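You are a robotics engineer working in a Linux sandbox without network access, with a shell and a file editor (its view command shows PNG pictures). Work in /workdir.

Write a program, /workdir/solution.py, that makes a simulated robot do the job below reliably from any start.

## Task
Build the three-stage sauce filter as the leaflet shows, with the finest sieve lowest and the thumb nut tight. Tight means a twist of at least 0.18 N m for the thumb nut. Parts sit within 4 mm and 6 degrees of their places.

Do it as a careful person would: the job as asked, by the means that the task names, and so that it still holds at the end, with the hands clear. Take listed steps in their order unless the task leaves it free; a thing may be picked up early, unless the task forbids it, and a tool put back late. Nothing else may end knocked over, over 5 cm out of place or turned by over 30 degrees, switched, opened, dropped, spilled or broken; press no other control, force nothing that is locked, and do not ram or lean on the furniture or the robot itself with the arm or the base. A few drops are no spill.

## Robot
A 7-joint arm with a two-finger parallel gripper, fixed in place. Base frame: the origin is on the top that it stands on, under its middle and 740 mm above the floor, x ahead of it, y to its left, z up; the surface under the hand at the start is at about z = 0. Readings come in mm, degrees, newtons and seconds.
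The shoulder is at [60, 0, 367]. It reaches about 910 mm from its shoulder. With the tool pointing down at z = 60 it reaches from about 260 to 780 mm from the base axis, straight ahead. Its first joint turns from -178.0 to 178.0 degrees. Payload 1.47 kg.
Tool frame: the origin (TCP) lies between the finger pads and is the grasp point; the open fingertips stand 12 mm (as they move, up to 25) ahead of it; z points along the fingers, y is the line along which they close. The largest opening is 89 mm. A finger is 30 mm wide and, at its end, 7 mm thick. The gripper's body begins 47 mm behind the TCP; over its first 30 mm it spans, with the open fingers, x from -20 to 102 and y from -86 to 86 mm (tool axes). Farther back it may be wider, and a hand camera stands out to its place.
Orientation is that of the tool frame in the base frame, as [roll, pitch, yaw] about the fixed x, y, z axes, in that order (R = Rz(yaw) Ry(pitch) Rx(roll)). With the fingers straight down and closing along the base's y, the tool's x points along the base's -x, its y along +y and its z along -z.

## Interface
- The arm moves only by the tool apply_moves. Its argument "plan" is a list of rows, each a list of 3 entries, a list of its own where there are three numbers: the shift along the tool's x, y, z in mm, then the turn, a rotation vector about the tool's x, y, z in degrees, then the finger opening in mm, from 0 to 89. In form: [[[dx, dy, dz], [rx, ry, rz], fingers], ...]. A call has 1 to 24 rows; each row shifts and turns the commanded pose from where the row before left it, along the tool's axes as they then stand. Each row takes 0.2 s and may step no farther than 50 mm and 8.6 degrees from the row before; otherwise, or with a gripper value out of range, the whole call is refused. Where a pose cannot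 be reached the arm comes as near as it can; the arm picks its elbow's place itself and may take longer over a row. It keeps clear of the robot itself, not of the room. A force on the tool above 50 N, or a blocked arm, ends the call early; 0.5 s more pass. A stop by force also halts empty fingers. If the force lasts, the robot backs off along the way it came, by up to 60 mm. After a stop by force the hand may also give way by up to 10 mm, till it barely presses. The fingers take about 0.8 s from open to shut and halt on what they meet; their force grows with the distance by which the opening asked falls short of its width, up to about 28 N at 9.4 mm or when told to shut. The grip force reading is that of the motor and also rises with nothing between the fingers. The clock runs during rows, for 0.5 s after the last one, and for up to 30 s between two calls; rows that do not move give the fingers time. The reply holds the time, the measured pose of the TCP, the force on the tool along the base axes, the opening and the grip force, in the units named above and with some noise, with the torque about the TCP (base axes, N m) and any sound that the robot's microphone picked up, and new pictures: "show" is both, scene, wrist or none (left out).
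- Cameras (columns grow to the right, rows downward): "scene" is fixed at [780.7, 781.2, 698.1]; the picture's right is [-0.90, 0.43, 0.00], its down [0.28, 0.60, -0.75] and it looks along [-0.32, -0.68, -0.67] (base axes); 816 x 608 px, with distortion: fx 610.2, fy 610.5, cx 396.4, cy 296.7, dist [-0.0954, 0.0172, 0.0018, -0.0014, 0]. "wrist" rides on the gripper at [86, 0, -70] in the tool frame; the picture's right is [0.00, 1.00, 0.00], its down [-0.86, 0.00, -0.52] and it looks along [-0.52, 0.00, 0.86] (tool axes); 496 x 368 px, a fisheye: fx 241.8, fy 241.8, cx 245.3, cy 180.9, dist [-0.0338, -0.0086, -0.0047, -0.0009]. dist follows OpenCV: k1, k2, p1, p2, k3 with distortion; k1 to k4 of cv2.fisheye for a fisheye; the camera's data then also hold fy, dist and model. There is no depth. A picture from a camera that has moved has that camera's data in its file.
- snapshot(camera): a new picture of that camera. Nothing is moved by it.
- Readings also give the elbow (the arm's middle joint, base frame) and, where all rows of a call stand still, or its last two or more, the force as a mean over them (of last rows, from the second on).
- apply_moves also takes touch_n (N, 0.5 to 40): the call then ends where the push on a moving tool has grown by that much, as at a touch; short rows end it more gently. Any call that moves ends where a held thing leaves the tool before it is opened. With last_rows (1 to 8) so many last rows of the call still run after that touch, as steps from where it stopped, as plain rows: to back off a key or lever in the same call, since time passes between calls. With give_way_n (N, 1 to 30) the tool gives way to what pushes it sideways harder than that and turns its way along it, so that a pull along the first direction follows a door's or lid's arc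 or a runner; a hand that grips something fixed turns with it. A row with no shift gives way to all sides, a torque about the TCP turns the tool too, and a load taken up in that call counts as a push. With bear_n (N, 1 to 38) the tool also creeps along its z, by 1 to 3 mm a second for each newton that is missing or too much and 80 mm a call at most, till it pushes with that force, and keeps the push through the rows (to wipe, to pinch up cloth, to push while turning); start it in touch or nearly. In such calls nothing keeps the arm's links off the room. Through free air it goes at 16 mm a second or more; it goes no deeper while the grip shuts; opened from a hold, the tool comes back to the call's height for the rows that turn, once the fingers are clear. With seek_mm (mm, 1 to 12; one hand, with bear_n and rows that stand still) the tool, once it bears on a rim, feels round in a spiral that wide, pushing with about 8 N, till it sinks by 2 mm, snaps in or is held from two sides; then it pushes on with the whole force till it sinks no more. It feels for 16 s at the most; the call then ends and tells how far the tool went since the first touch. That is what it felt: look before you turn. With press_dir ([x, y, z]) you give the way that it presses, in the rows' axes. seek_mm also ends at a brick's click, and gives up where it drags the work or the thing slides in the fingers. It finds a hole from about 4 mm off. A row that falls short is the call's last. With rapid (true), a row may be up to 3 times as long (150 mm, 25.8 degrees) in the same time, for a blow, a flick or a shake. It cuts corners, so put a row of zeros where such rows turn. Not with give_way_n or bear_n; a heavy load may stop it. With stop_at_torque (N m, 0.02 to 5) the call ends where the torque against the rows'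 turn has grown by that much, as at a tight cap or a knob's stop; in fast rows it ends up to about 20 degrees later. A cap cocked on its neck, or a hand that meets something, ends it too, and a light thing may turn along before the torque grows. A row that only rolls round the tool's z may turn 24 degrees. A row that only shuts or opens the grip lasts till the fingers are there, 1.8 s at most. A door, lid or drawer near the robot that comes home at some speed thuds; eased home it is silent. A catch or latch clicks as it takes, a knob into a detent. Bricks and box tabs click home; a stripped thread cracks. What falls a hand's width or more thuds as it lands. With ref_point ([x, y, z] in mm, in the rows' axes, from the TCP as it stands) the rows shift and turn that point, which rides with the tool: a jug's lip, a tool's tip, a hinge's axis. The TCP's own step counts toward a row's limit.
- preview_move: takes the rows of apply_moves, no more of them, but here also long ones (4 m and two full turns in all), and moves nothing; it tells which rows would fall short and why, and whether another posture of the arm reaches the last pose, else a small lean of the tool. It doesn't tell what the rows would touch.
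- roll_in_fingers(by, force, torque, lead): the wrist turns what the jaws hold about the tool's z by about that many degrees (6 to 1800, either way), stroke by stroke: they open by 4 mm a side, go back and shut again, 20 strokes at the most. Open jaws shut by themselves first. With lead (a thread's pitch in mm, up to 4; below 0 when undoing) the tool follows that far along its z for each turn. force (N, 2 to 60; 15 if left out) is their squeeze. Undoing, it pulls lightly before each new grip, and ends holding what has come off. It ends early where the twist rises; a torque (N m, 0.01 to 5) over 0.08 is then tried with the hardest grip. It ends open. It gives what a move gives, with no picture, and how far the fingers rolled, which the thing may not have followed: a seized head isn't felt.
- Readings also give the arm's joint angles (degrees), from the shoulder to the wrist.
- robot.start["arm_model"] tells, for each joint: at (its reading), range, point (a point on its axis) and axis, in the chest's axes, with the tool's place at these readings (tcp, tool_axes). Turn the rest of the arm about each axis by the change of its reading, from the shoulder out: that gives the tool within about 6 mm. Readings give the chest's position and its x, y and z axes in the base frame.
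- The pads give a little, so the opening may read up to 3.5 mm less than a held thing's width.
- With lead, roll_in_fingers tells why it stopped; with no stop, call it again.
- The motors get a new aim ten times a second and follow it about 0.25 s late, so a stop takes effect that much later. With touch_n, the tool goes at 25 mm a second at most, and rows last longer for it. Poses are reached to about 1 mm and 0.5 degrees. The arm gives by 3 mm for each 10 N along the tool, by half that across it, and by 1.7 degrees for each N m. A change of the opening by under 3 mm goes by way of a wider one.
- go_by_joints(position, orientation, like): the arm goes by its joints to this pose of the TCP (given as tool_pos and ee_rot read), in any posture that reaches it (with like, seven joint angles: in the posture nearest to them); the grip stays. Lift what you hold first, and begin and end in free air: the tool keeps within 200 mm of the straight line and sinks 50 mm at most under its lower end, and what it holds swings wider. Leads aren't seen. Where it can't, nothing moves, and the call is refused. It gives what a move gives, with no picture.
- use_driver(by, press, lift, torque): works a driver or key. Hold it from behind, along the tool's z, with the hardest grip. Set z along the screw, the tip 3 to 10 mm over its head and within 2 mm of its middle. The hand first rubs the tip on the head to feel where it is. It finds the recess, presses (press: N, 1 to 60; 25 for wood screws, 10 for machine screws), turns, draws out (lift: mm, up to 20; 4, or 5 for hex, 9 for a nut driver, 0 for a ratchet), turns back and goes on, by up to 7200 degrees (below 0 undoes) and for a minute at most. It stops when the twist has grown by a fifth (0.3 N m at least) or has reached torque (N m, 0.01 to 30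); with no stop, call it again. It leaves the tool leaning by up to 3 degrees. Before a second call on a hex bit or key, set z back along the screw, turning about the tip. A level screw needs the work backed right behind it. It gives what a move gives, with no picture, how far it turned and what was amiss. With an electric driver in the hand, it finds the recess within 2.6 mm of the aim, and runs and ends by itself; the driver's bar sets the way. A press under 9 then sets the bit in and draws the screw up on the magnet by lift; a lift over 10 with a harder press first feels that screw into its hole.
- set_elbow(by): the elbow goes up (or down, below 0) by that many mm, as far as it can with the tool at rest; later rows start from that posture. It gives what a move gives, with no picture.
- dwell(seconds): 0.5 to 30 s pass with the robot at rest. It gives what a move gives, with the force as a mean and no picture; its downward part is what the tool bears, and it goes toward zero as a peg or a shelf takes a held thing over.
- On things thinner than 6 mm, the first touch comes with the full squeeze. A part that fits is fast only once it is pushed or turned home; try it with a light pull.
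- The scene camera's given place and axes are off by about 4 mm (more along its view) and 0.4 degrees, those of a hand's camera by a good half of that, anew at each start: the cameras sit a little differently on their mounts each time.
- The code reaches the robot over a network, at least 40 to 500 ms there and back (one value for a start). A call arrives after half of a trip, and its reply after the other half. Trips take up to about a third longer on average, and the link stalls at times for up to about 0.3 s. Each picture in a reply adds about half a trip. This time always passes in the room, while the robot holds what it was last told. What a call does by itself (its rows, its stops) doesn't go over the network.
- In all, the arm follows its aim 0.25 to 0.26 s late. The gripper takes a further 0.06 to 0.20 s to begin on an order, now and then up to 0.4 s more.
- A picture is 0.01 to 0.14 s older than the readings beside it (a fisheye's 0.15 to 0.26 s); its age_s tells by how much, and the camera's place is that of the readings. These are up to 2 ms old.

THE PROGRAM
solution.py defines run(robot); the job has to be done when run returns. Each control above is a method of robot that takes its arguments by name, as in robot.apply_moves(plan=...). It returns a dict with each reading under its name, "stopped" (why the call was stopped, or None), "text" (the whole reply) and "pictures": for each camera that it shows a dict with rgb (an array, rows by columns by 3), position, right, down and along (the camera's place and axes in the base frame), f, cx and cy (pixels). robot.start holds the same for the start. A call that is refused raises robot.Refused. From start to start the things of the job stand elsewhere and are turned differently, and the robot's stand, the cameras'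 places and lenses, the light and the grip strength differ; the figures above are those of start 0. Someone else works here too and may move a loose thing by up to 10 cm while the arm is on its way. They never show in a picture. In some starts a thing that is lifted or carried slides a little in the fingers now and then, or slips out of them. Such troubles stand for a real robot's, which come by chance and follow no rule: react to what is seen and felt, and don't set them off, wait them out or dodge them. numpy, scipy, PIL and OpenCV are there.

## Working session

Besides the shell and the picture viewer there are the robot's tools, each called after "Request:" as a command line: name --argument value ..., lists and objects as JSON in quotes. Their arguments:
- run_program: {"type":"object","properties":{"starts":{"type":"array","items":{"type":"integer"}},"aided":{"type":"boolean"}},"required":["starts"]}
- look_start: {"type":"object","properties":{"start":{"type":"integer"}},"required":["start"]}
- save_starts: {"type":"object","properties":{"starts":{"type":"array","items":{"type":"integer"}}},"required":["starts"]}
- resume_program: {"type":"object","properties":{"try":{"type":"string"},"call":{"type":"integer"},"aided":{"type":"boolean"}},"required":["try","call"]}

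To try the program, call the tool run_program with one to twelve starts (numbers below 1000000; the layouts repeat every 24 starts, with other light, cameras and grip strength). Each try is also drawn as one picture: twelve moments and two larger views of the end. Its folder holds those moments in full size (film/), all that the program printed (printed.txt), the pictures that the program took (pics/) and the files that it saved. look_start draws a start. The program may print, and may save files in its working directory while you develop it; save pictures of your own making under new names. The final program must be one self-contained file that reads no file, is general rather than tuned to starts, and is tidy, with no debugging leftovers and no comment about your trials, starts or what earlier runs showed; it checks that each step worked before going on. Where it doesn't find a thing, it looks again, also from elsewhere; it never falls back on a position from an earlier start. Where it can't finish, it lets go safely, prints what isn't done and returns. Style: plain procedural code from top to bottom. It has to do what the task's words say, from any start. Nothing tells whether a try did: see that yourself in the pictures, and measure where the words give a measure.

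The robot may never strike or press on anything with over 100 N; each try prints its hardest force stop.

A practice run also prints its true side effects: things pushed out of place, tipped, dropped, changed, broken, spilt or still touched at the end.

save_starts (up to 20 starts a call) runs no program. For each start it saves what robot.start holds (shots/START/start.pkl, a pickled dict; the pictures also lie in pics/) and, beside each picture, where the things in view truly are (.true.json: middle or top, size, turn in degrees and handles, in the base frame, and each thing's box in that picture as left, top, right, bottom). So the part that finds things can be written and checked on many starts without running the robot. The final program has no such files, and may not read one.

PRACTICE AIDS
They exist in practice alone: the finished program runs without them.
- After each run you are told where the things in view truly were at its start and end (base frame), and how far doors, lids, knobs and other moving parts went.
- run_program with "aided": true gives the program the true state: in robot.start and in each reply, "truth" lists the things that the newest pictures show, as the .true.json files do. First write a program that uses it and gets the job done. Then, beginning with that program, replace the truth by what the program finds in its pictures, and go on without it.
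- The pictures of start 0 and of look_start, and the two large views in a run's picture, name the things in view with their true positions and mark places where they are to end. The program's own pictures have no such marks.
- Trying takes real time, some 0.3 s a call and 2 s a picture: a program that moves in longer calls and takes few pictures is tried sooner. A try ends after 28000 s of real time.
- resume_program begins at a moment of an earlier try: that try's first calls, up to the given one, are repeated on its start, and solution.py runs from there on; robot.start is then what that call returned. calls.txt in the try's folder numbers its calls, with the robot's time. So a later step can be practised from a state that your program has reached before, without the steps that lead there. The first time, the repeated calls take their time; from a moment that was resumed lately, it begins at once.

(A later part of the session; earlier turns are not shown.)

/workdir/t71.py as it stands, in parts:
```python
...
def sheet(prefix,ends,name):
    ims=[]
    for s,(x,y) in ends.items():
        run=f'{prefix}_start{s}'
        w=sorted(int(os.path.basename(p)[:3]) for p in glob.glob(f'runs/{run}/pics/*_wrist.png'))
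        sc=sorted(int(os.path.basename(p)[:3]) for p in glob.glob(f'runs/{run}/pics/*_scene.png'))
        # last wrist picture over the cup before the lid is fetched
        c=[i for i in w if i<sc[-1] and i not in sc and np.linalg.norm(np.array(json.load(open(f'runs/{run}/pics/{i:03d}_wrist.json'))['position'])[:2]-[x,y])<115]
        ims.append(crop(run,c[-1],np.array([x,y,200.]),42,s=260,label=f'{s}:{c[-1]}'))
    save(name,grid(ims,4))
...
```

View /workdir/my/plates027.png

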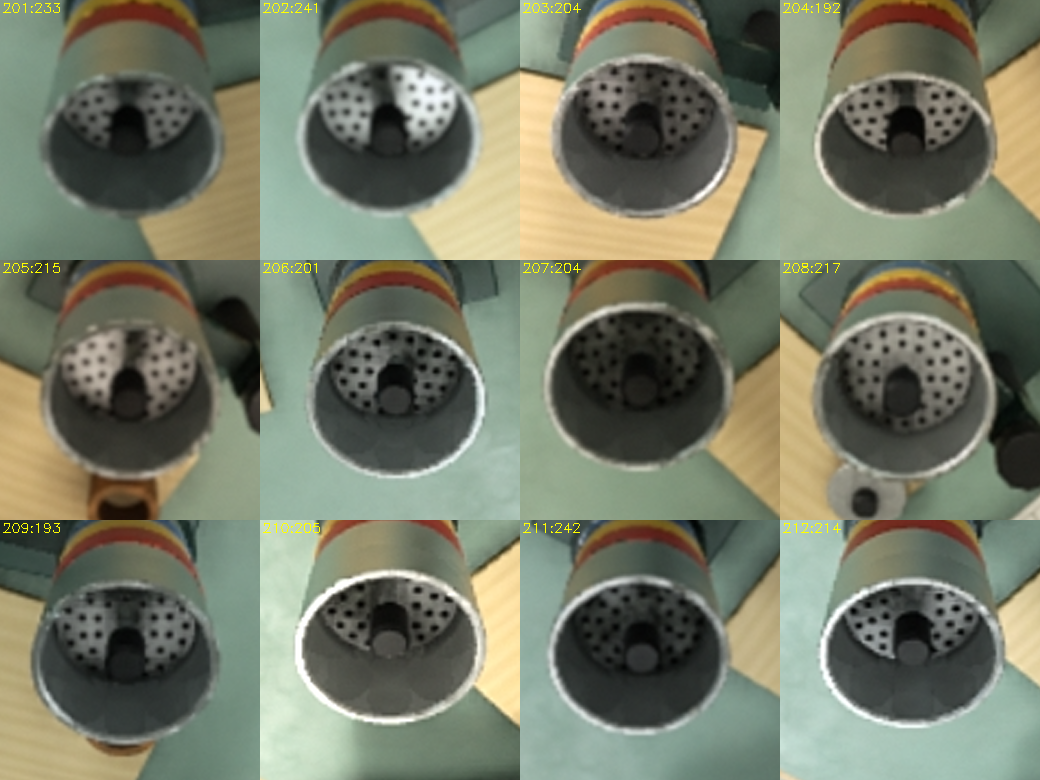

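Request:
run_program --starts '[213,214,215,216,217,218,219,220,221,222,223,224]'

```text
start 213: the program ran to its end; ended at 640 s after 228 calls; force stops 0; side effects: none; picture: runs/028_start213/film.png
truly, at the start (base frame, mm): sieve stand middle [424.0, 65.0, 65.0], turned -137.0 degrees; catch jar middle [722.0, 223.0, 32.0], turned -143.0 degrees; long sleeve middle [522.0, 170.0, 51.0], turned 57.0 degrees; ring arm middle [649.0, 265.0, 23.0], turned 135.0 degrees; steel funnel middle [488.0, 243.0, 38.0], turned -135.0 degrees; fine blue sieve middle [200.0, 81.0, 13.0], turned 60.0 degrees; medium yellow sieve middle [249.0, -242.0, 14.0], turned 179.0 degrees; coarse red sieve middle [202.0, -39.0, 23.0], turned -135.0 degrees; feed cup middle [203.0, -172.0, 32.0], turned -135.0 degrees; splash plate middle [256.0, -96.0, 26.0], turned -65.0 degrees; feed cup lid middle [306.0, 11.0, 24.0], turned -90.0 degrees; thumb nut middle [578.0, 92.0, 15.0], turned 108.0 degrees; filter leaflet middle [593.0, -112.0, 133.0], turned -140.0 degrees; sieve board middle [240.0, -78.0, 5.0], turned -135.0 degrees
truly, at the end (base frame, mm): sieve stand middle [424.0, 64.0, 65.0], turned -137.0 degrees; catch jar middle [403.0, 88.0, 45.0], turned 168.0 degrees; long sleeve middle [459.0, 25.0, 54.0], turned 40.0 degrees; ring arm middle [424.0, 64.0, 108.0], turned -137.0 degrees; steel funnel middle [402.0, 87.0, 95.0], turned 134.0 degrees; fine blue sieve middle [402.0, 87.0, 126.0], turned 88.0 degrees; medium yellow sieve middle [403.0, 87.0, 144.0], turned -123.0 degrees; coarse red sieve middle [403.0, 87.0, 162.0], turned -107.0 degrees; feed cup middle [404.0, 86.0, 189.0], turned -91.0 degrees; feed cup lid middle [404.0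, 87.0, 217.0], turned -77.0 degrees; thumb nut middle [459.0, 26.0, 132.0], turned -32.0 degrees; filter leaflet middle [593.0, -112.0, 133.0], turned -140.0 degrees; sieve board middle [240.0, -78.0, 5.0], turned -135.0 degrees; funnel board middle [587.0, 264.0, 23.0], turned -135.0 degrees
The filter is built and the thumb nut is tight.

start 214: the program ran to its end; ended at 593 s after 193 calls; force stops 0; side effects: none; picture: runs/028_start214/film.png
truly, at the start (base frame, mm): sieve stand middle [500.0, 154.0, 65.0], turned -131.0 degrees; catch jar middle [679.0, 439.0, 42.0], turned -135.0 degrees; long sleeve middle [615.0, 375.0, 51.0], turned -135.0 degrees; ring arm middle [712.0, 333.0, 23.0], turned 135.0 degrees; steel funnel middle [561.0, 262.0, 36.0], turned 48.0 degrees; fine blue sieve middle [210.0, -30.0, 23.0], turned -135.0 degrees; medium yellow sieve middle [340.0, 102.0, 23.0], turned -135.0 degrees; coarse red sieve middle [281.0, 30.0, 23.0], turned 37.0 degrees; feed cup middle [302.0, -145.0, 32.0], turned 68.0 degrees; splash plate middle [403.0, -66.0, 22.0], turned -125.0 degrees; feed cup lid middle [438.0, 25.0, 24.0], turned 105.0 degrees; thumb nut middle [639.0, 159.0, 15.0], turned -157.0 degrees; filter leaflet middle [644.0, -46.0, 133.0], turned -139.0 degrees; sieve board middle [314.0, -3.0, 5.0], turned -135.0 degrees
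truly, at the end (base frame, mm): sieve stand middle [500.0, 154.0, 65.0], turned -132.0 degrees; catch jar middle [478.0, 175.0, 45.0], turned 109.0 degrees; long sleeve middle [540.0, 118.0, 54.0], turned -133.0 degrees; ring arm middle [501.0, 153.0, 108.0], turned -132.0 degrees; steel funnel middle [479.0, 174.0, 95.0], turned 66.0 degrees; fine blue sieve middle [478.0, 174.0, 126.0], turned -102.0 degrees; medium yellow sieve middle [479.0, 174.0, 144.0], turned -117.0 degrees; coarse red sieve middle [478.0, 174.0, 162.0], turned 56.0 degrees; feed cup middle [478.0, 175.0, 189.0], turned 117.0 degrees; feed cup lid middle [478.0, 175.0, 217.0], turned 108.0 degrees; thumb nut middle [539.0, 119.0, 132.0], turned 92.0 degrees; filter leaflet middle [644.0, -46.0, 133.0], turned -139.0 degrees; funnel board middle [650.0, 333.0, 23.0], turned -135.0 degrees; sieve board middle [314.0, -3.0, 5.0], turned -135.0 degrees
The filter is built and the thumb nut is tight.

start 215: the program ran to its end; ended at 607 s after 174 calls; force stops 0; side effects: none; picture: runs/028_start215/film.png
truly, at the start (base frame, mm): sieve stand middle [492.0, -159.0, 65.0], turned 129.0 degrees; catch jar middle [198.0, 42.0, 42.0], turned -45.0 degrees; long sleeve middle [406.0, 85.0, 41.0], turned -155.0 degrees; ring arm middle [271.0, 162.0, 23.0], turned -149.0 degrees; steel funnel middle [325.0, -85.0, 38.0], turned -45.0 degrees; fine blue sieve middle [670.0, -307.0, 23.0], turned 151.0 degrees; medium yellow sieve middle [539.0, -299.0, 23.0], turned -45.0 degrees; coarse red sieve middle [588.0, -382.0, 23.0], turned -25.0 degrees; feed cup middle [737.0, -363.0, 32.0], turned -45.0 degrees; splash plate middle [797.0, -309.0, 20.0], turned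 91.0 degrees; feed cup lid middle [606.0, -231.0, 24.0], turned -45.0 degrees; thumb nut middle [421.0, 8.0, 22.0], turned 70.0 degrees; funnel board middle [304.0, 14.0, 23.0], turned -45.0 degrees; filter leaflet middle [693.0, 34.0, 133.0], turned -47.0 degrees
truly, at the end (base frame, mm): sieve stand middle [491.0, -159.0, 65.0], turned 128.0 degrees; catch jar middle [515.0, -140.0, 45.0], turned -65.0 degrees; long sleeve middle [450.0, -192.0, 54.0], turned 169.0 degrees; ring arm middle [490.0, -159.0, 108.0], turned 128.0 degrees; steel funnel middle [325.0, -85.0, 38.0], turned -45.0 degrees; fine blue sieve middle [670.0, -307.0, 23.0], turned 151.0 degrees; medium yellow sieve middle [539.0, -299.0, 23.0], turned -45.0 degrees; coarse red sieve middle [588.0, -382.0, 23.0], turned -25.0 degrees; feed cup middle [386.0, -319.0, 22.0], turned 159.0 degrees; splash plate middle [797.0, -309.0, 20.0], turned 91.0 degrees; feed cup lid middle [606.0, -231.0, 24.0], turned -45.0 degrees; thumb nut middle [450.0, -191.0, 132.0], turned 112.0 degrees; sieve board middle [643.0, -325.0, 5.0], turned -45.0 degrees
Not done: the funnel could not be taken. Still to fit: funnel, blue, yellow, red, cup, plate, lid.

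start 216: the program ran to its end; ended at 532 s after 185 calls; force stops 0; side effects: none; picture: runs/028_start216/film.png
truly, at the start (base frame, mm): sieve stand middle [501.0, 168.0, 65.0], turned -134.0 degrees; catch jar middle [685.0, 431.0, 42.0], turned -136.0 degrees; long sleeve middle [484.0, 361.0, 41.0], turned -40.0 degrees; ring arm middle [717.0, 325.0, 23.0], turned 134.0 degrees; steel funnel middle [556.0, 306.0, 38.0], turned -136.0 degrees; fine blue sieve middle [272.0, 2.0, 23.0], turned -44.0 degrees; medium yellow sieve middle [375.0, 67.0, 23.0], turned 87.0 degrees; coarse red sieve middle [255.0, 144.0, 13.0], turned -54.0 degrees; feed cup middle [336.0, -162.0, 22.0], turned -62.0 degrees; splash plate middle [262.0, -108.0, 26.0], turned -107.0 degrees; feed cup lid middle [474.0, 12.0, 20.0], turned 65.0 degrees; thumb nut middle [588.0, 230.0, 22.0], turned -20.0 degrees; filter leaflet middle [708.0, -20.0, 133.0], turned -133.0 degrees; sieve board middle [311.0, -7.0, 5.0], turned -135.0 degrees; funnel board middle [655.0, 326.0, 23.0], turned -136.0 degrees
truly, at the end (base frame, mm): sieve stand middle [502.0, 168.0, 65.0], turned -135.0 degrees; catch jar middle [480.0, 191.0, 45.0], turned 104.0 degrees; long sleeve middle [540.0, 130.0, 54.0], turned -75.0 degrees; ring arm middle [502.0, 168.0, 108.0], turned -135.0 degrees; steel funnel middle [481.0, 191.0, 95.0], turned -137.0 degrees; fine blue sieve middle [481.0, 190.0, 126.0], turned -28.0 degrees; medium yellow sieve middle [481.0, 190.0, 144.0], turned 103.0 degrees; coarse red sieve middle [481.0, 190.0, 162.0], turned -40.0 degrees; feed cup middle [480.0, 190.0, 189.0], turned -16.0 degrees; feed cup lid middle [480.0, 189.0, 217.0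], turned 56.0 degrees; thumb nut middle [539.0, 131.0, 132.0], turned 43.0 degrees; filter leaflet middle [708.0, -20.0, 133.0], turned -133.0 degrees; funnel board middle [655.0, 326.0, 23.0], turned -136.0 degrees; sieve board middle [311.0, -7.0, 5.0], turned -135.0 degrees
The filter is built and the thumb nut is tight.

start 217: the program ran to its end; ended at 609 s after 197 calls; force stops 0; side effects: none; picture: runs/028_start217/film.png
truly, at the start (base frame, mm): sieve stand middle [513.0, 182.0, 65.0], turned -136.0 degrees; catch jar middle [803.0, 289.0, 32.0], turned 82.0 degrees; long sleeve middle [650.0, 410.0, 51.0], turned -135.0 degrees; ring arm middle [747.0, 369.0, 23.0], turned 135.0 degrees; steel funnel middle [595.0, 280.0, 36.0], turned 178.0 degrees; fine blue sieve middle [298.0, 69.0, 23.0], turned -44.0 degrees; medium yellow sieve middle [378.0, 134.0, 23.0], turned -136.0 degrees; coarse red sieve middle [357.0, -141.0, 13.0], turned 14.0 degrees; feed cup middle [296.0, -81.0, 32.0], turned 37.0 degrees; splash plate middle [397.0, -42.0, 26.0], turned 23.0 degrees; feed cup lid middle [472.0, 29.0, 24.0], turned 89.0 degrees; thumb nut middle [696.0, 256.0, 22.0], turned -89.0 degrees; sieve board middle [349.0, 30.0, 5.0], turned -136.0 degrees; filter leaflet middle [718.0, -17.0, 133.0], turned -131.0 degrees
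truly, at the end (base frame, mm): sieve stand middle [513.0, 182.0, 65.0], turned -136.0 degrees; catch jar middle [492.0, 202.0, 45.0], turned -22.0 degrees; long sleeve middle [550.0, 143.0, 54.0], turned -136.0 degrees; ring arm middle [514.0, 181.0, 108.0], turned -136.0 degrees; steel funnel middle [494.0, 203.0, 95.0], turned 176.0 degrees; fine blue sieve middle [494.0, 204.0, 126.0], turned -45.0 degrees; medium yellow sieve middle [494.0, 204.0, 144.0], turned -138.0 degrees; coarse red sieve middle [494.0, 205.0, 162.0], turned 73.0 degrees; feed cup middle [494.0, 204.0, 189.0], turned 51.0 degrees; feed cup lid middle [493.0, 204.0, 217.0], turned 102.0 degrees; thumb nut middle [550.0, 144.0, 132.0], turned -46.0 degrees; filter leaflet middle [718.0, -17.0, 133.0], turned -131.0 degrees; sieve board middle [349.0, 30.0, 5.0], turned -136.0 degrees; funnel board middle [686.0, 368.0, 23.0], turned -135.0 degrees
The filter is built and the thumb nut is tight.

start 218: the program ran to its end; ended at 515 s after 184 calls; force stops 0; side effects: none; picture: runs/028_start218/film.png
truly, at the start (base frame, mm): sieve stand middle [489.0, 156.0, 65.0], turned -126.0 degrees; catch jar middle [679.0, 439.0, 42.0], turned -135.0 degrees; long sleeve middle [615.0, 375.0, 51.0], turned -135.0 degrees; ring arm middle [777.0, 314.0, 22.0], turned -139.0 degrees; steel funnel middle [551.0, 311.0, 38.0], turned -135.0 degrees; fine blue sieve middle [247.0, -84.0, 23.0], turned -110.0 degrees; medium yellow sieve middle [257.0, 134.0, 13.0], turned 146.0 degrees; coarse red sieve middle [279.0, 38.0, 23.0], turned -135.0 degrees; feed cup middle [340.0, -150.0, 23.0], turned 18.0 degrees; splash plate middle [374.0, 94.0, 26.0], turned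 -148.0 degrees; feed cup lid middle [453.0, 14.0, 24.0], turned -35.0 degrees; thumb nut middle [659.0, 224.0, 22.0], turned -80.0 degrees; filter leaflet middle [674.0, -39.0, 133.0], turned -139.0 degrees; sieve board middle [318.0, 0.0, 5.0], turned -135.0 degrees; funnel board middle [650.0, 333.0, 23.0], turned -135.0 degrees
truly, at the end (base frame, mm): sieve stand middle [490.0, 155.0, 65.0], turned -127.0 degrees; catch jar middle [465.0, 174.0, 45.0], turned 98.0 degrees; long sleeve middle [532.0, 125.0, 54.0], turned -158.0 degrees; ring arm middle [491.0, 155.0, 108.0], turned -127.0 degrees; steel funnel middle [467.0, 175.0, 95.0], turned -127.0 degrees; fine blue sieve middle [467.0, 174.0, 126.0], turned -88.0 degrees; medium yellow sieve middle [467.0, 175.0, 144.0], turned 168.0 degrees; coarse red sieve middle [466.0, 175.0, 162.0], turned -128.0 degrees; feed cup middle [466.0, 175.0, 189.0], turned 98.0 degrees; feed cup lid middle [466.0, 175.0, 217.0], turned 2.0 degrees; thumb nut middle [532.0, 124.0, 132.0], turned 55.0 degrees; filter leaflet middle [674.0, -39.0, 133.0], turned -139.0 degrees; sieve board middle [318.0, 0.0, 5.0], turned -135.0 degrees; funnel board middle [650.0, 333.0, 23.0], turned -135.0 degrees
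The filter is built and the thumb nut is tight.

start 219: the program ran to its end; ended at 586 s after 182 calls; force stops 0; side effects: none; picture: runs/028_start219/film.png
truly, at the start (base frame, mm): sieve stand middle [450.0, 133.0, 65.0], turned -132.0 degrees; catch jar middle [637.0, 400.0, 42.0], turned -137.0 degrees; long sleeve middle [624.0, 208.0, 51.0], turned 153.0 degrees; ring arm middle [719.0, 242.0, 21.0], turned 37.0 degrees; steel funnel middle [506.0, 278.0, 38.0], turned -137.0 degrees; fine blue sieve middle [219.0, -18.0, 23.0], turned 60.0 degrees; medium yellow sieve middle [327.0, 37.0, 23.0], turned -45.0 degrees; coarse red sieve middle [211.0, 108.0, 13.0], turned 105.0 degrees; feed cup middle [306.0, -201.0, 22.0], turned 52.0 degrees; splash plate middle [304.0, -71.0, 26.0], turned -135.0 degrees; feed cup lid middle [411.0, -33.0, 24.0], turned 29.0 degrees; thumb nut middle [536.0, 192.0, 22.0], turned -19.0 degrees; filter leaflet middle [629.0, -78.0, 133.0], turned -127.0 degrees; sieve board middle [276.0, -42.0, 5.0], turned -135.0 degrees; funnel board middle [605.0, 295.0, 23.0], turned -137.0 degrees
truly, at the end (base frame, mm): sieve stand middle [449.0, 131.0, 65.0], turned -133.0 degrees; catch jar middle [427.0, 153.0, 45.0], turned 180.0 degrees; long sleeve middle [487.0, 94.0, 54.0], turned 139.0 degrees; ring arm middle [450.0, 130.0, 108.0], turned -134.0 degrees; steel funnel middle [428.0, 152.0, 95.0], turned 165.0 degrees; fine blue sieve middle [428.0, 152.0, 126.0], turned 91.0 degrees; medium yellow sieve middle [428.0, 152.0, 144.0], turned -41.0 degrees; coarse red sieve middle [428.0, 151.0, 162.0], turned 93.0 degrees; feed cup middle [427.0, 151.0, 189.0], turned 112.0 degrees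; feed cup lid middle [428.0, 152.0, 217.0], turned 61.0 degrees; thumb nut middle [487.0, 95.0, 132.0], turned 92.0 degrees; filter leaflet middle [629.0, -78.0, 133.0], turned -127.0 degrees; funnel board middle [605.0, 295.0, 23.0], turned -137.0 degrees; sieve board middle [276.0, -42.0, 5.0], turned -135.0 degrees
The filter is built and the thumb nut is tight.

start 220: the program ran to its end; ended at 586 s after 196 calls; force stops 0; side effects: none; picture: runs/028_start220/film.png
truly, at the start (base frame, mm): sieve stand middle [266.0, -349.0, 65.0], turned -90.0 degrees; catch jar middle [187.0, -2.0, 42.0], turned -88.0 degrees; long sleeve middle [158.0, -293.0, 13.0], turned 178.0 degrees; ring arm middle [375.0, -48.0, 19.0], turned 117.0 degrees; steel funnel middle [194.0, -182.0, 38.0], turned -88.0 degrees; fine blue sieve middle [170.0, -678.0, 23.0], turned -90.0 degrees; medium yellow sieve middle [170.0, -492.0, 23.0], turned -90.0 degrees; coarse red sieve middle [148.0, -581.0, 23.0], turned -70.0 degrees; feed cup middle [303.0, -614.0, 32.0], turned 150.0 degrees; splash plate middle [360.0, -707.0, 16.0], turned -42.0 degrees; feed cup lid middle [300.0, -487.0, 24.0], turned 52.0 degrees; thumb nut middle [324.0, -183.0, 22.0], turned 41.0 degrees; sieve board middle [225.0, -585.0, 5.0], turned -90.0 degrees
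truly, at the end (base frame, mm): sieve stand middle [269.0, -350.0, 65.0], turned -84.0 degrees; catch jar middle [239.0, -353.0, 45.0], turned -168.0 degrees; long sleeve middle [322.0, -345.0, 54.0], turned 49.0 degrees; ring arm middle [270.0, -349.0, 108.0], turned -85.0 degrees; steel funnel middle [239.0, -353.0, 95.0], turned -64.0 degrees; fine blue sieve middle [239.0, -352.0, 126.0], turned -86.0 degrees; medium yellow sieve middle [239.0, -352.0, 144.0], turned -70.0 degrees; coarse red sieve middle [239.0, -352.0, 162.0], turned -20.0 degrees; feed cup middle [239.0, -352.0, 189.0], turned 154.0 degrees; feed cup lid middle [239.0, -353.0, 217.0], turned 41.0 degrees; thumb nut middle [321.0, -345.0, 132.0], turned 68.0 degrees; filter leaflet middle [501.0, -352.0, 133.0], turned -87.0 degrees; sieve board middle [225.0, -585.0, 5.0], turned -90.0 degrees; funnel board middle [246.0, -94.0, 23.0], turned -88.0 degrees
The filter is built and the thumb nut is tight.

start 221: the program ran to its end; ended at 588 s after 186 calls; force stops 0; side effects: none; picture: runs/028_start221/film.png
truly, at the start (base frame, mm): sieve stand middle [507.0, -133.0, 65.0], turned -35.0 degrees; catch jar middle [198.0, 42.0, 42.0], turned -45.0 degrees; long sleeve middle [471.0, 15.0, 41.0], turned -144.0 degrees; ring arm middle [303.0, 76.0, 23.0], turned -135.0 degrees; steel funnel middle [404.0, -50.0, 36.0], turned -45.0 degrees; fine blue sieve middle [670.0, -430.0, 23.0], turned -45.0 degrees; medium yellow sieve middle [496.0, -383.0, 13.0], turned -162.0 degrees; coarse red sieve middle [604.0, -364.0, 23.0], turned -45.0 degrees; feed cup middle [810.0, -298.0, 22.0], turned -123.0 degrees; splash plate middle [672.0, -297.0, 26.0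], turned -45.0 degrees; feed cup lid middle [608.0, -243.0, 24.0], turned 88.0 degrees; thumb nut middle [665.0, -180.0, 12.0], turned 108.0 degrees; sieve board middle [643.0, -325.0, 5.0], turned -45.0 degrees
truly, at the end (base frame, mm): sieve stand middle [507.0, -132.0, 65.0], turned -34.0 degrees; catch jar middle [490.0, -156.0, 45.0], turned -91.0 degrees; long sleeve middle [537.0, -89.0, 54.0], turned -165.0 degrees; ring arm middle [507.0, -131.0, 108.0], turned -35.0 degrees; steel funnel middle [490.0, -157.0, 95.0], turned -64.0 degrees; fine blue sieve middle [490.0, -156.0, 126.0], turned -20.0 degrees; medium yellow sieve middle [490.0, -157.0, 144.0], turned -137.0 degrees; coarse red sieve middle [490.0, -157.0, 162.0], turned -21.0 degrees; feed cup middle [490.0, -157.0, 189.0], turned -9.0 degrees; feed cup lid middle [490.0, -158.0, 217.0], turned 114.0 degrees; thumb nut middle [537.0, -89.0, 132.0], turned 90.0 degrees; filter leaflet middle [643.0, 87.0, 133.0], turned -49.0 degrees; sieve board middle [643.0, -325.0, 5.0], turned -45.0 degrees; funnel board middle [304.0, 14.0, 23.0], turned -45.0 degrees
The filter is built and the thumb nut is tight.

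start 222: the program ran to its end; ended at 674 s after 228 calls; force stops 0; side effects: none; picture: runs/028_start222/film.png
truly, at the start (base frame, mm): sieve stand middle [536.0, 202.0, 65.0], turned -140.0 degrees; catch jar middle [714.0, 474.0, 42.0], turned -135.0 degrees; long sleeve middle [704.0, 222.0, 41.0], turned 116.0 degrees; ring arm middle [747.0, 369.0, 23.0], turned 135.0 degrees; steel funnel middle [587.0, 347.0, 38.0], turned -135.0 degrees; fine blue sieve middle [240.0, -31.0, 23.0], turned -123.0 degrees; medium yellow sieve middle [307.0, 94.0, 23.0], turned 130.0 degrees; coarse red sieve middle [389.0, -141.0, 13.0], turned -9.0 degrees; feed cup middle [319.0, -83.0, 32.0], turned -123.0 degrees; splash plate middle [422.0, -19.0, 26.0], turned 29.0 degrees; feed cup lid middle [421.0, 72.0, 24.0], turned -123.0 degrees; thumb nut middle [506.0, 59.0, 15.0], turned 4.0 degrees; funnel board middle [686.0, 368.0, 23.0], turned -135.0 degrees; sieve board middle [337.0, 16.0, 5.0], turned -123.0 degrees; filter leaflet middle [682.0, -16.0, 133.0], turned -140.0 degrees
truly, at the end (base frame, mm): sieve stand middle [536.0, 202.0, 65.0], turned -140.0 degrees; catch jar middle [516.0, 225.0, 45.0], turned -140.0 degrees; long sleeve middle [570.0, 162.0, 54.0], turned 113.0 degrees; ring arm middle [537.0, 201.0, 108.0], turned -140.0 degrees; steel funnel middle [518.0, 226.0, 95.0], turned -127.0 degrees; fine blue sieve middle [518.0, 226.0, 126.0], turned -115.0 degrees; medium yellow sieve middle [518.0, 226.0, 144.0], turned 133.0 degrees; coarse red sieve middle [517.0, 226.0, 162.0], turned 44.0 degrees; feed cup middle [517.0, 227.0, 189.0], turned -95.0 degrees; feed cup lid middle [517.0, 228.0, 217.0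], turned -100.0 degrees; thumb nut middle [570.0, 161.0, 132.0], turned -164.0 degrees; filter leaflet middle [682.0, -16.0, 133.0], turned -140.0 degrees; funnel board middle [685.0, 368.0, 23.0], turned -135.0 degrees; sieve board middle [337.0, 16.0, 5.0], turned -123.0 degrees
The lid slipped out of the fingers.
The filter is built and the thumb nut is tight.

start 223: the program ran to its end; ended at 642 s after 193 calls; force stops 0; side effects: none; picture: runs/028_start223/film.png
truly, at the start (base frame, mm): sieve stand middle [457.0, 145.0, 65.0], turned 48.0 degrees; catch jar middle [643.0, 403.0, 42.0], turned -135.0 degrees; long sleeve middle [652.0, 170.0, 41.0], turned 100.0 degrees; ring arm middle [743.0, 262.0, 20.0], turned 125.0 degrees; steel funnel middle [516.0, 276.0, 38.0], turned -135.0 degrees; fine blue sieve middle [355.0, -163.0, 13.0], turned 175.0 degrees; medium yellow sieve middle [236.0, 103.0, 13.0], turned -120.0 degrees; coarse red sieve middle [216.0, -6.0, 23.0], turned 1.0 degrees; feed cup middle [204.0, -186.0, 28.0], turned 16.0 degrees; splash plate middle [288.0, -105.0, 26.0], turned -90.0 degrees; feed cup lid middle [406.0, -55.0, 22.0], turned 151.0 degrees; thumb nut middle [578.0, 199.0, 22.0], turned -135.0 degrees; funnel board middle [615.0, 297.0, 23.0], turned -135.0 degrees; sieve board middle [276.0, -42.0, 5.0], turned -135.0 degrees; filter leaflet middle [670.0, -53.0, 133.0], turned -132.0 degrees
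truly, at the end (base frame, mm): sieve stand middle [455.0, 144.0, 65.0], turned 50.0 degrees; catch jar middle [479.0, 125.0, 45.0], turned -85.0 degrees; long sleeve middle [415.0, 179.0, 54.0], turned 109.0 degrees; ring arm middle [454.0, 145.0, 108.0], turned 49.0 degrees; steel funnel middle [476.0, 122.0, 95.0], turned -133.0 degrees; fine blue sieve middle [477.0, 122.0, 126.0], turned -135.0 degrees; medium yellow sieve middle [477.0, 122.0, 144.0], turned -83.0 degrees; coarse red sieve middle [477.0, 122.0, 162.0], turned 20.0 degrees; feed cup middle [477.0, 123.0, 189.0], turned 52.0 degrees; feed cup lid middle [476.0, 124.0, 217.0], turned -163.0 degrees; thumb nut middle [415.0, 178.0, 132.0], turned -59.0 degrees; filter leaflet middle [670.0, -53.0, 133.0], turned -132.0 degrees; funnel board middle [615.0, 297.0, 23.0], turned -135.0 degrees; sieve board middle [276.0, -42.0, 5.0], turned -135.0 degrees
The filter is built and the thumb nut is tight.

start 224: the program ran to its end; ended at 728 s after 238 calls; force stops 0; side effects: none; picture: runs/028_start224/film.png
truly, at the start (base frame, mm): sieve stand middle [484.0, 238.0, 65.0], turned -132.0 degrees; catch jar middle [679.0, 509.0, 42.0], turned -135.0 degrees; long sleeve middle [580.0, 321.0, 51.0], turned 70.0 degrees; ring arm middle [798.0, 345.0, 18.0], turned 73.0 degrees; steel funnel middle [551.0, 382.0, 38.0], turned -135.0 degrees; fine blue sieve middle [371.0, -74.0, 13.0], turned -59.0 degrees; medium yellow sieve middle [338.0, 168.0, 23.0], turned -135.0 degrees; coarse red sieve middle [265.0, 86.0, 23.0], turned 36.0 degrees; feed cup middle [274.0, -30.0, 32.0], turned -135.0 degrees; splash plate middle [360.0, 53.0, 26.0], turned 90.0 degrees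; feed cup lid middle [427.0, 113.0, 24.0], turned 77.0 degrees; thumb nut middle [649.0, 223.0, 17.0], turned 55.0 degrees; funnel board middle [650.0, 403.0, 23.0], turned -135.0 degrees; filter leaflet middle [645.0, 29.0, 133.0], turned -132.0 degrees; sieve board middle [311.0, 64.0, 5.0], turned -135.0 degrees
truly, at the end (base frame, mm): sieve stand middle [484.0, 236.0, 65.0], turned -134.0 degrees; catch jar middle [462.0, 257.0, 45.0], turned 110.0 degrees; long sleeve middle [522.0, 200.0, 54.0], turned 72.0 degrees; ring arm middle [485.0, 236.0, 108.0], turned -134.0 degrees; steel funnel middle [462.0, 257.0, 95.0], turned -120.0 degrees; fine blue sieve middle [462.0, 257.0, 126.0], turned -29.0 degrees; medium yellow sieve middle [463.0, 258.0, 144.0], turned -120.0 degrees; coarse red sieve middle [463.0, 257.0, 162.0], turned 51.0 degrees; feed cup middle [463.0, 257.0, 189.0], turned -106.0 degrees; feed cup lid middle [462.0, 257.0, 217.0], turned 76.0 degrees; thumb nut middle [522.0, 200.0, 132.0], turned 45.0 degrees; filter leaflet middle [645.0, 29.0, 133.0], turned -132.0 degrees; funnel board middle [650.0, 403.0, 23.0], turned -135.0 degrees; sieve board middle [311.0, 64.0, 5.0], turned -135.0 degrees
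The filter is built and the thumb nut is tight.
```

View /workdir/runs/028_start215/film.png

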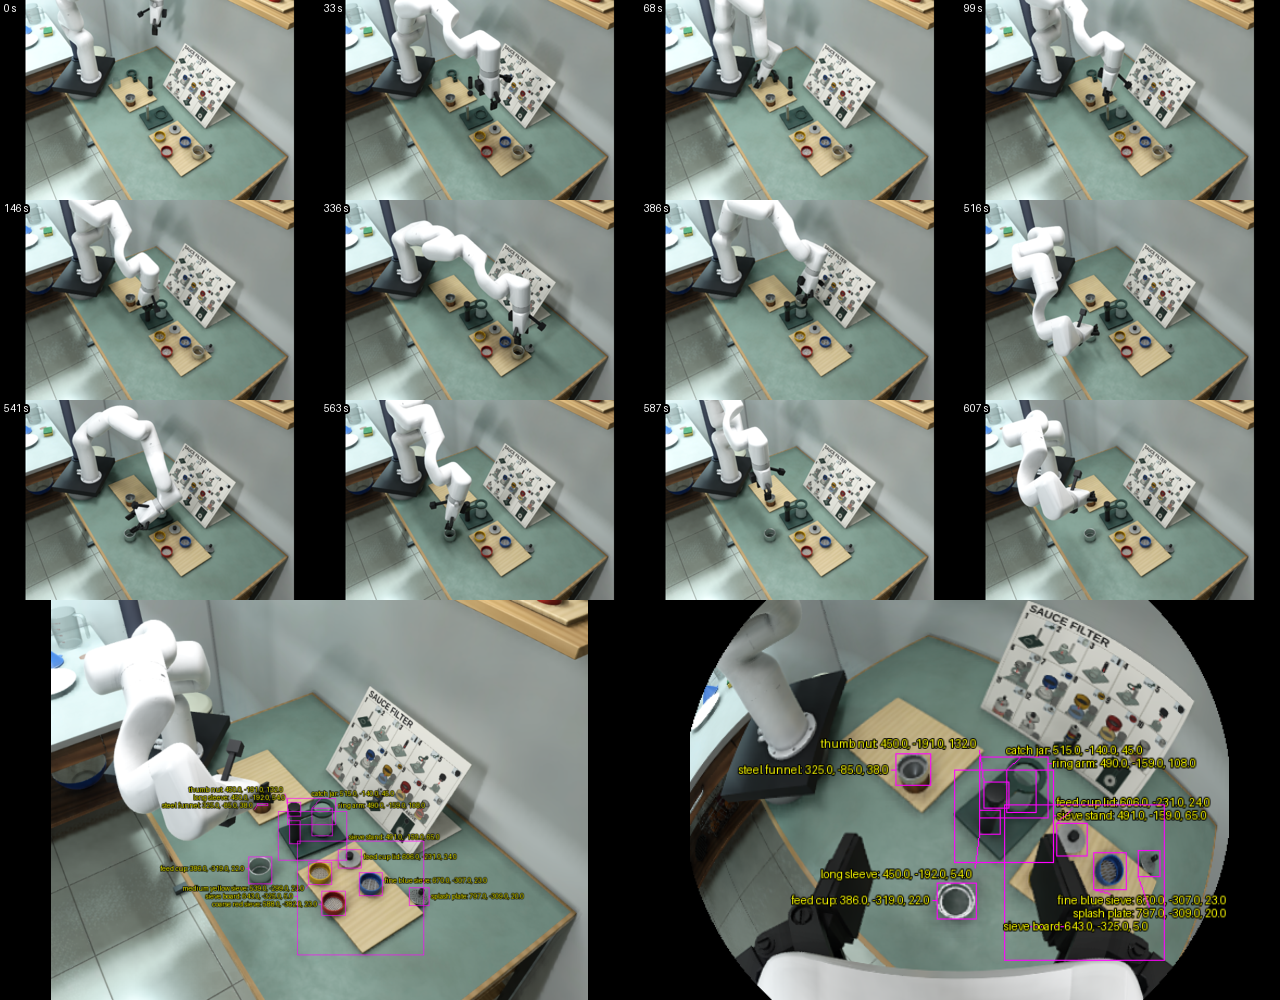

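```bash
cd /workdir && cat runs/028_start215/calls.txt | awk '{printf "%s:%d:%s ", $1,$2,substr($4,1,1)}'; echo; ls runs/028_start215/pics | grep png | sed 's/_wrist.png/w/; s/_scene.png/s/' | paste -sd' '; cat rv.py; cat src/z_log.py
```

```text
1:3:g 2:4:a 3:6:g 4:7:a 5:9:g 6:10:a 7:13:g 8:13:a 9:32:g 10:33:a 11:36:g 12:37:a 13:39:g 14:40:a 15:44:g 16:45:a 17:46:g 18:47:a 19:49:g 20:50:a 21:60:g 22:61:a 23:65:a 24:67:a 25:69:a 26:71:a 27:73:g 28:74:a 29:76:a 30:79:a 31:80:a 32:81:a 33:83:a 34:85:g 35:87:a 36:90:a 37:93:a 38:95:a 39:97:a 40:99:g 41:101:a 42:102:a 43:108:a 44:113:a 45:114:a 46:116:a 47:117:a 48:118:g 49:120:g 50:121:a 51:125:a 52:128:a 53:129:a 54:131:a 55:133:g 56:135:g 57:136:a 58:138:a 59:141:a 60:145:a 61:147:a 62:148:a 63:149:a 64:151:g 65:152:a 66:156:a 67:159:a 68:161:a 69:163:a 70:164:g 71:167:g 72:168:a 73:169:a 74:172:a 75:177:a 76:178:a 77:179:a 78:180:a 79:181:a 80:244:r 81:305:r 82:329:r 83:330:a 84:332:a 85:335:g 86:336:a 87:338:g 88:339:a 89:343:a 90:344:a 91:346:a 92:350:g 93:351:a 94:356:g 95:356:a 96:361:g 97:362:a 98:364:g 99:365:a 100:369:a 101:372:a 102:374:a 103:376:a 104:378:g 105:380:g 106:381:a 107:383:a 108:386:a 109:387:a 110:389:g 111:390:a 112:392:a 113:394:a 114:411:a 115:413:a 116:427:a 117:428:a 118:429:g 119:430:a 120:432:a 121:435:a 122:452:a 123:454:a 124:455:g 125:455:a 126:457:a 127:460:a 128:478:a 129:479:a 130:481:g 131:482:g 132:483:a 133:485:a 134:489:a 135:490:a 136:491:a 137:493:a 138:495:g 139:497:a 140:498:g 141:499:a 142:507:g 143:508:a 144:513:g 145:515:g 146:516:a 147:523:g 148:527:g 149:527:a 150:531:g 151:532:a 152:539:g 153:540:a 154:544:g 155:545:a 156:557:g 157:557:a 158:561:g 159:562:a 160:566:g 161:567:a 162:571:g 163:572:a 164:579:a 165:583:g 166:584:a 167:586:g 168:587:a 169:594:g 170:596:a 171:601:g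 172:602:g 173:603:a 174:607:a 
000s 000w 002w 005s 005w 007s 007w 009s 009w 012s 012w 014s 014w 016s 016w 018s 018w 020s 020w 022s 022w 025s 025w 026w 033w 034w 039w 042s 042w 043w 050w 051w 058w 061s 061w 062w 069w 071w 077w 079s 079w 080w 087w 088w 104w 106s 106w 108s 108w 109w 113s 113w 115s 115w 117s 117w 119s 119w 120w 126w 127w 132w 133w 141w 142w 148w 149w 156w 164s 164w 166s 166w 168s 168w 171s 171w 174s 174w 176s 176w 178s 178w 180s 180w 182s 182w 184s 184w 186s 186w 188s 188w 191s 191w 193s 193w 195s 195w 198s 198w
# view logged wrist pictures with the state the program had just after: rv.py run call:names ...
from dev import *
import glob
G=load(*sorted(p[4:-3] for p in glob.glob('src/[a-j]_*.py')))
G['say']=lambda *a:None
def log(run): return pickle.load(open(f'runs/{run}/log.pkl','rb'))
def restore(L,i,after=True):
    st=L[min(i+1,len(L)-1) if after else i][3]
    G['learn_arm'](L[0][2])
    for k in ('world','cameras','hand'): G[k].clear(); G[k].update(st[k])
    G['fallen'].clear(); G['fallen'].update(st.get('fallen',())); G['table'].clear(); G['table'].update(st.get('table',{}))
    if 'table' not in st and 'leaflet' in G['world']:
        fs=G['far_side'](); skew=np.median([(bearing(G['world'][n][:3,0])-bearing(fs)+90)%180-90 for n in ("stand","leaflet","left board","right board") if n in G['world']])
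        G['table']['middle']=frame(turn(UP,bearing(fs)+skew),G['strip']()[0][:3,3])
    G['fitted'][:]=st['fitted']; G['hand']['reply']=L[i][2]
def tile(L,i,names,cam='wrist',size=400,pad=25):
    restore(L,i); v=G[cam+'_view'](L[i][2])
    items=[(G['FORM'][n],G['world'][n]) for n in names if n in G['world']]
    im=overlay(G,v,items,s=size,pad=pad) if items else cv2.resize(v['rgb'],None,fx=size/v['rgb'].shape[1],fy=size/v['rgb'].shape[1],interpolation=cv2.INTER_AREA)
    cv2.putText(im,str(i),(2,12),0,.45,(255,255,0)); return im
if __name__=='__main__':
    ims=[]
    for a in sys.argv[1:]:
        if '_start' in a: L=log(a); continue
        p=(a+'::').split(':'); ims.append(tile(L,int(p[0]),p[1].split(','),'scene' if p[2] else 'wrist'))
    save('rv.png',grid(ims,min(4,len(ims))))


# ---- development only: record every call
import pickle as _pickle, time as _time, traceback as _tb, copy as _copy
_run = run
_L = []
def say(tag, name, q, T):
    s = "" if T is None else f"{np.round(T[:3, 3], 1).tolist()} tilt {angle(T[:3, 2], UP):.1f}@{bearing(T[:3, 2]):.0f} yaw {bearing(T[:3, 0]):.1f}"
    print(f"#{len(_L[0].log) - 1} t{hand['reply']['time_s']:.0f} {tag} {name} {q:.2f} {s}")
class _Logged:
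    def __init__(self, robot):
        self._r = robot; self.start = robot.start; self.Refused = robot.Refused; self.log = [("start", {}, robot.start, None)]
    def __getattr__(self, name):
        f = getattr(self._r, name)
        def call(**kw):
            if hand['reply']['time_s'] > 1700: raise RuntimeError('watchdog')
            st = _copy.deepcopy({"world": world, "table": table, "fallen": fallen, "cameras": cameras, "fitted": fitted, "hand": {k: v for k, v in hand.items() if k != "reply"}})
            try: r = f(**kw)
            except self.Refused as e:
                self.log.append((name, kw, {"refused": str(e)}, st)); print("REFUSED", name, e); raise
            self.log.append((name, kw, r, st))
            if r.get("stopped") or "heard" in r or "out of reach" in r["text"]:
                print(f"#{len(self.log) - 1}  !", str(r.get("stopped")).split(";")[0].replace("the force on the tool changed by as much as was asked", "touch"), [(k, v) for k, v in r.items() if "heard" in k or "reach" in k], r.get("contact_force"))
            return r
        return call
import io as _io, builtins as _b
_out = _io.StringIO()
def print(*a): _b.print(*a, file=_out)
def run(robot):
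    _L.append(_Logged(robot))
    try: _run(_L[0])
    except Exception: print(_tb.format_exc()[-900:])
    finally:
        _pickle.dump(_L[0].log, open("log.pkl", "wb")); open("out.txt", "w").write(_out.getvalue())
        _b.print("cpu", round(_time.process_time(), 1), "fitted", len(fitted), "|".join(l for l in _out.getvalue().splitlines() if l[:1] not in "#{")[-500:])
```

Request:
save_starts --starts '[215]'

```text
shots/215: start.pkl, pics/000_scene.true.json, pics/000_wrist.true.json
```

```bash
cd /workdir && cat dev.py; cat runs/028_start215/pics/002_wrist.json; echo; ls runs | awk -F_ '{print $1}' | uniq -c | paste -sd' '; for d in runs/*; do [ -f $d/pics/009_wrist.png ] && echo -n "$(basename $d) "; done; echo; cat par.sh; nproc
```

```text
import pickle,json,numpy as np,cv2,sys
sys.path.insert(0,'/workdir/src')
from a_geom import *
np.set_printoptions(precision=2,suppress=True,linewidth=170)
def start(s): return pickle.load(open(f'/workdir/shots/{s}/start.pkl','rb'))
def truth(s):
    d={}
    for c in ('wrist','scene'):
        for t in json.load(open(f'/workdir/shots/{s}/pics/000_{c}.true.json'))['things']: d[t['name']]=t
    return d
def proj(p,X):
    X=np.asarray(X,float); C=np.array([p['right'],p['down'],p['along']]); Y=(X-p['position'])@C.T
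    z=np.maximum(Y[...,2],1e-3); x=Y[...,0]/z; y=Y[...,1]/z; k=p['dist']
    if p['model']=='fisheye':
        r=np.hypot(Y[...,0],Y[...,1])+1e-9; t=np.arctan2(r,Y[...,2]); td=t*(1+k[0]*t**2+k[1]*t**4+k[2]*t**6+k[3]*t**8)
        x=Y[...,0]/r*td; y=Y[...,1]/r*td
    else:
        r2=x*x+y*y; g=1+k[0]*r2+k[1]*r2**2+k[4]*r2**3
        x,y=x*g+2*k[2]*x*y+k[3]*(r2+2*x*x),y*g+k[2]*(r2+2*y*y)+2*k[3]*x*y
    return np.stack([x*p['f']+p['cx'],y*p['fy']+p['cy']],-1)
def ortho(p,z,x0,x1,y0,y1,s=1.):
    xs=np.arange(x0,x1,1/s); ys=np.arange(y1,y0,-1/s)
    X,Y=np.meshgrid(xs,ys); uv=proj(p,np.stack([X,Y,np.full_like(X,z)],-1)).astype(np.float32)
    return cv2.remap(p['rgb'],uv[...,0],uv[...,1],cv2.INTER_LINEAR)
def save(name,rgb): cv2.imwrite('/workdir/my/'+name,np.ascontiguousarray(rgb[:,:,::-1]))
def grid(ims,n):
    h=max(i.shape[0] for i in ims); w=max(i.shape[1] for i in ims)
    ims=[np.pad(i,((0,h-i.shape[0]),(0,w-i.shape[1]),(0,0))) for i in ims]
    while len(ims)%n: ims.append(np.zeros_like(ims[0]))
    return np.vstack([np.hstack(ims[k:k+n]) for k in range(0,len(ims),n)])
def load(*names):
    g={}
    exec(''.join(open(f'/workdir/src/{n}.py').read() for n in names),g)
    return g
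def pose_of(r): return frame(Rotation.from_euler('xyz', r['ee_rot'], degrees=True).as_matrix(), r['tool_pos'])
def plane_view(p,O,U,V,u0,u1,v0,v1,s,step=20,gamma=1):
    us=np.arange(u0,u1,1/s); vs=np.arange(v0,v1,1/s); A,B=np.meshgrid(us,vs)
    uv=proj(p,O+A[...,None]*U+B[...,None]*V).astype(np.float32)
    im=cv2.remap(p['rgb'],uv[...,0],uv[...,1],cv2.INTER_CUBIC)
    im=(255*(im/255.)**gamma).astype(np.uint8)
    if step:
      ov=im.copy()
      for u in range(int(np.ceil(u0/step))*step,int(u1),step):
        x=int(round((u-u0)*s)); cv2.line(ov,(x,0),(x,im.shape[0]),(255,0,0) if u else (255,255,0),1); cv2.putText(im,str(u),(x+2,10),0,.35,(255,255,0))
      for v in range(int(np.ceil(v0/step))*step,int(v1),step):
        y=int(round((v-v0)*s)); cv2.line(ov,(0,y),(im.shape[1],y),(255,0,0) if v else (255,255,0),1); cv2.putText(im,str(v),(0,y-2),0,.35,(255,255,0))
      im=cv2.addWeighted(im,.7,ov,.3,0)
    return im
def overlay(G,view,items,box=None,s=3,gamma=.7,pad=12):
    uvs=[G['edges_in'](view,f,T)[1] for f,T in items]
    if box is None:
        a=np.vstack(uvs); lo=np.maximum(a.min(0)-pad,0).astype(int); hi=(a.max(0)+pad).astype(int); box=(*lo,*hi)
    im=view['rgb'][box[1]:box[3],box[0]:box[2]]
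    if s>20: s=s/max(im.shape[:2])
    im=cv2.resize((255*(im/255.)**gamma).astype(np.uint8),None,fx=s,fy=s,interpolation=cv2.INTER_CUBIC)
    for k,uv in enumerate(uvs):
        for u in uv:
            cv2.circle(im,tuple(np.round(((u-box[:2]+.5)*s-.5)*16).astype(int).tolist()),14,[(255,0,255),(255,0,0),(0,0,255),(0,255,255)][k%4],-1,cv2.LINE_AA,4)
    return im
{"position": [545.6, -11.9, 408.9], "right": [-0.0303, -0.9995, 0.0007], "down": [-0.8529, 0.0262, 0.5213], "along": [-0.5211, 0.0152, -0.8534], "f": 241.8, "cx": 245.3, "cy": 180.9, "fy": 241.8, "dist": [-0.0338, -0.0086, -0.0047, -0.0009], "model": "fisheye", "age_s": 0.229}
      1 002       1 004       1 005       1 006       1 007       1 008      12 009       2 010       4 011       2 012       8 013      12 014      12 015      12 016      12 017      12 018      12 019      12 020      12 021      12 022      12 023       1 024       3 025       3 026      12 027      12 028
023_start190 023_start195 023_start198 023_start199 023_start200 026_start7 027_start201 027_start202 027_start204 027_start205 027_start211 027_start212 028_start215 028_start216 028_start218 028_start222 
#!/bin/bash
# par.sh script args... : two procs
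cd /workdir; export OMP_NUM_THREADS=1 OPENBLAS_NUM_THREADS=1; s=$1; shift; a=(); b=(); i=0; for x in "$@"; do if ((i++%2)); then a+=($x); else b+=($x); fi; done
python $s "${a[@]}" > o1.txt 2>&1 & python $s "${b[@]}" > o2.txt 2>&1; wait; cat o2.txt o1.txt
2
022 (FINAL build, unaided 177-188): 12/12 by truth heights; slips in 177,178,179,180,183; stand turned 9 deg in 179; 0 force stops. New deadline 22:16
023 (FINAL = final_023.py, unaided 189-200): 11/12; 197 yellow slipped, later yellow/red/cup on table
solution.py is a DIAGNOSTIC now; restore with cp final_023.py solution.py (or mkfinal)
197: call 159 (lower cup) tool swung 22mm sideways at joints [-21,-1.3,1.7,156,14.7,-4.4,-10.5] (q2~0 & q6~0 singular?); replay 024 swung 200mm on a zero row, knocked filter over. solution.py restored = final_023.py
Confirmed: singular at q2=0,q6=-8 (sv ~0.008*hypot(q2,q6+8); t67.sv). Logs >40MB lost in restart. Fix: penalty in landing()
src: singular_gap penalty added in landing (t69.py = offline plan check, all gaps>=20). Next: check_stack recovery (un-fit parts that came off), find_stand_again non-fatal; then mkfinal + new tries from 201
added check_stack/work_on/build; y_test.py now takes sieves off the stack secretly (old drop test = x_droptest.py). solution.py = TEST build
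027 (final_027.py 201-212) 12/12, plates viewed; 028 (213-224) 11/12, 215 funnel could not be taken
```

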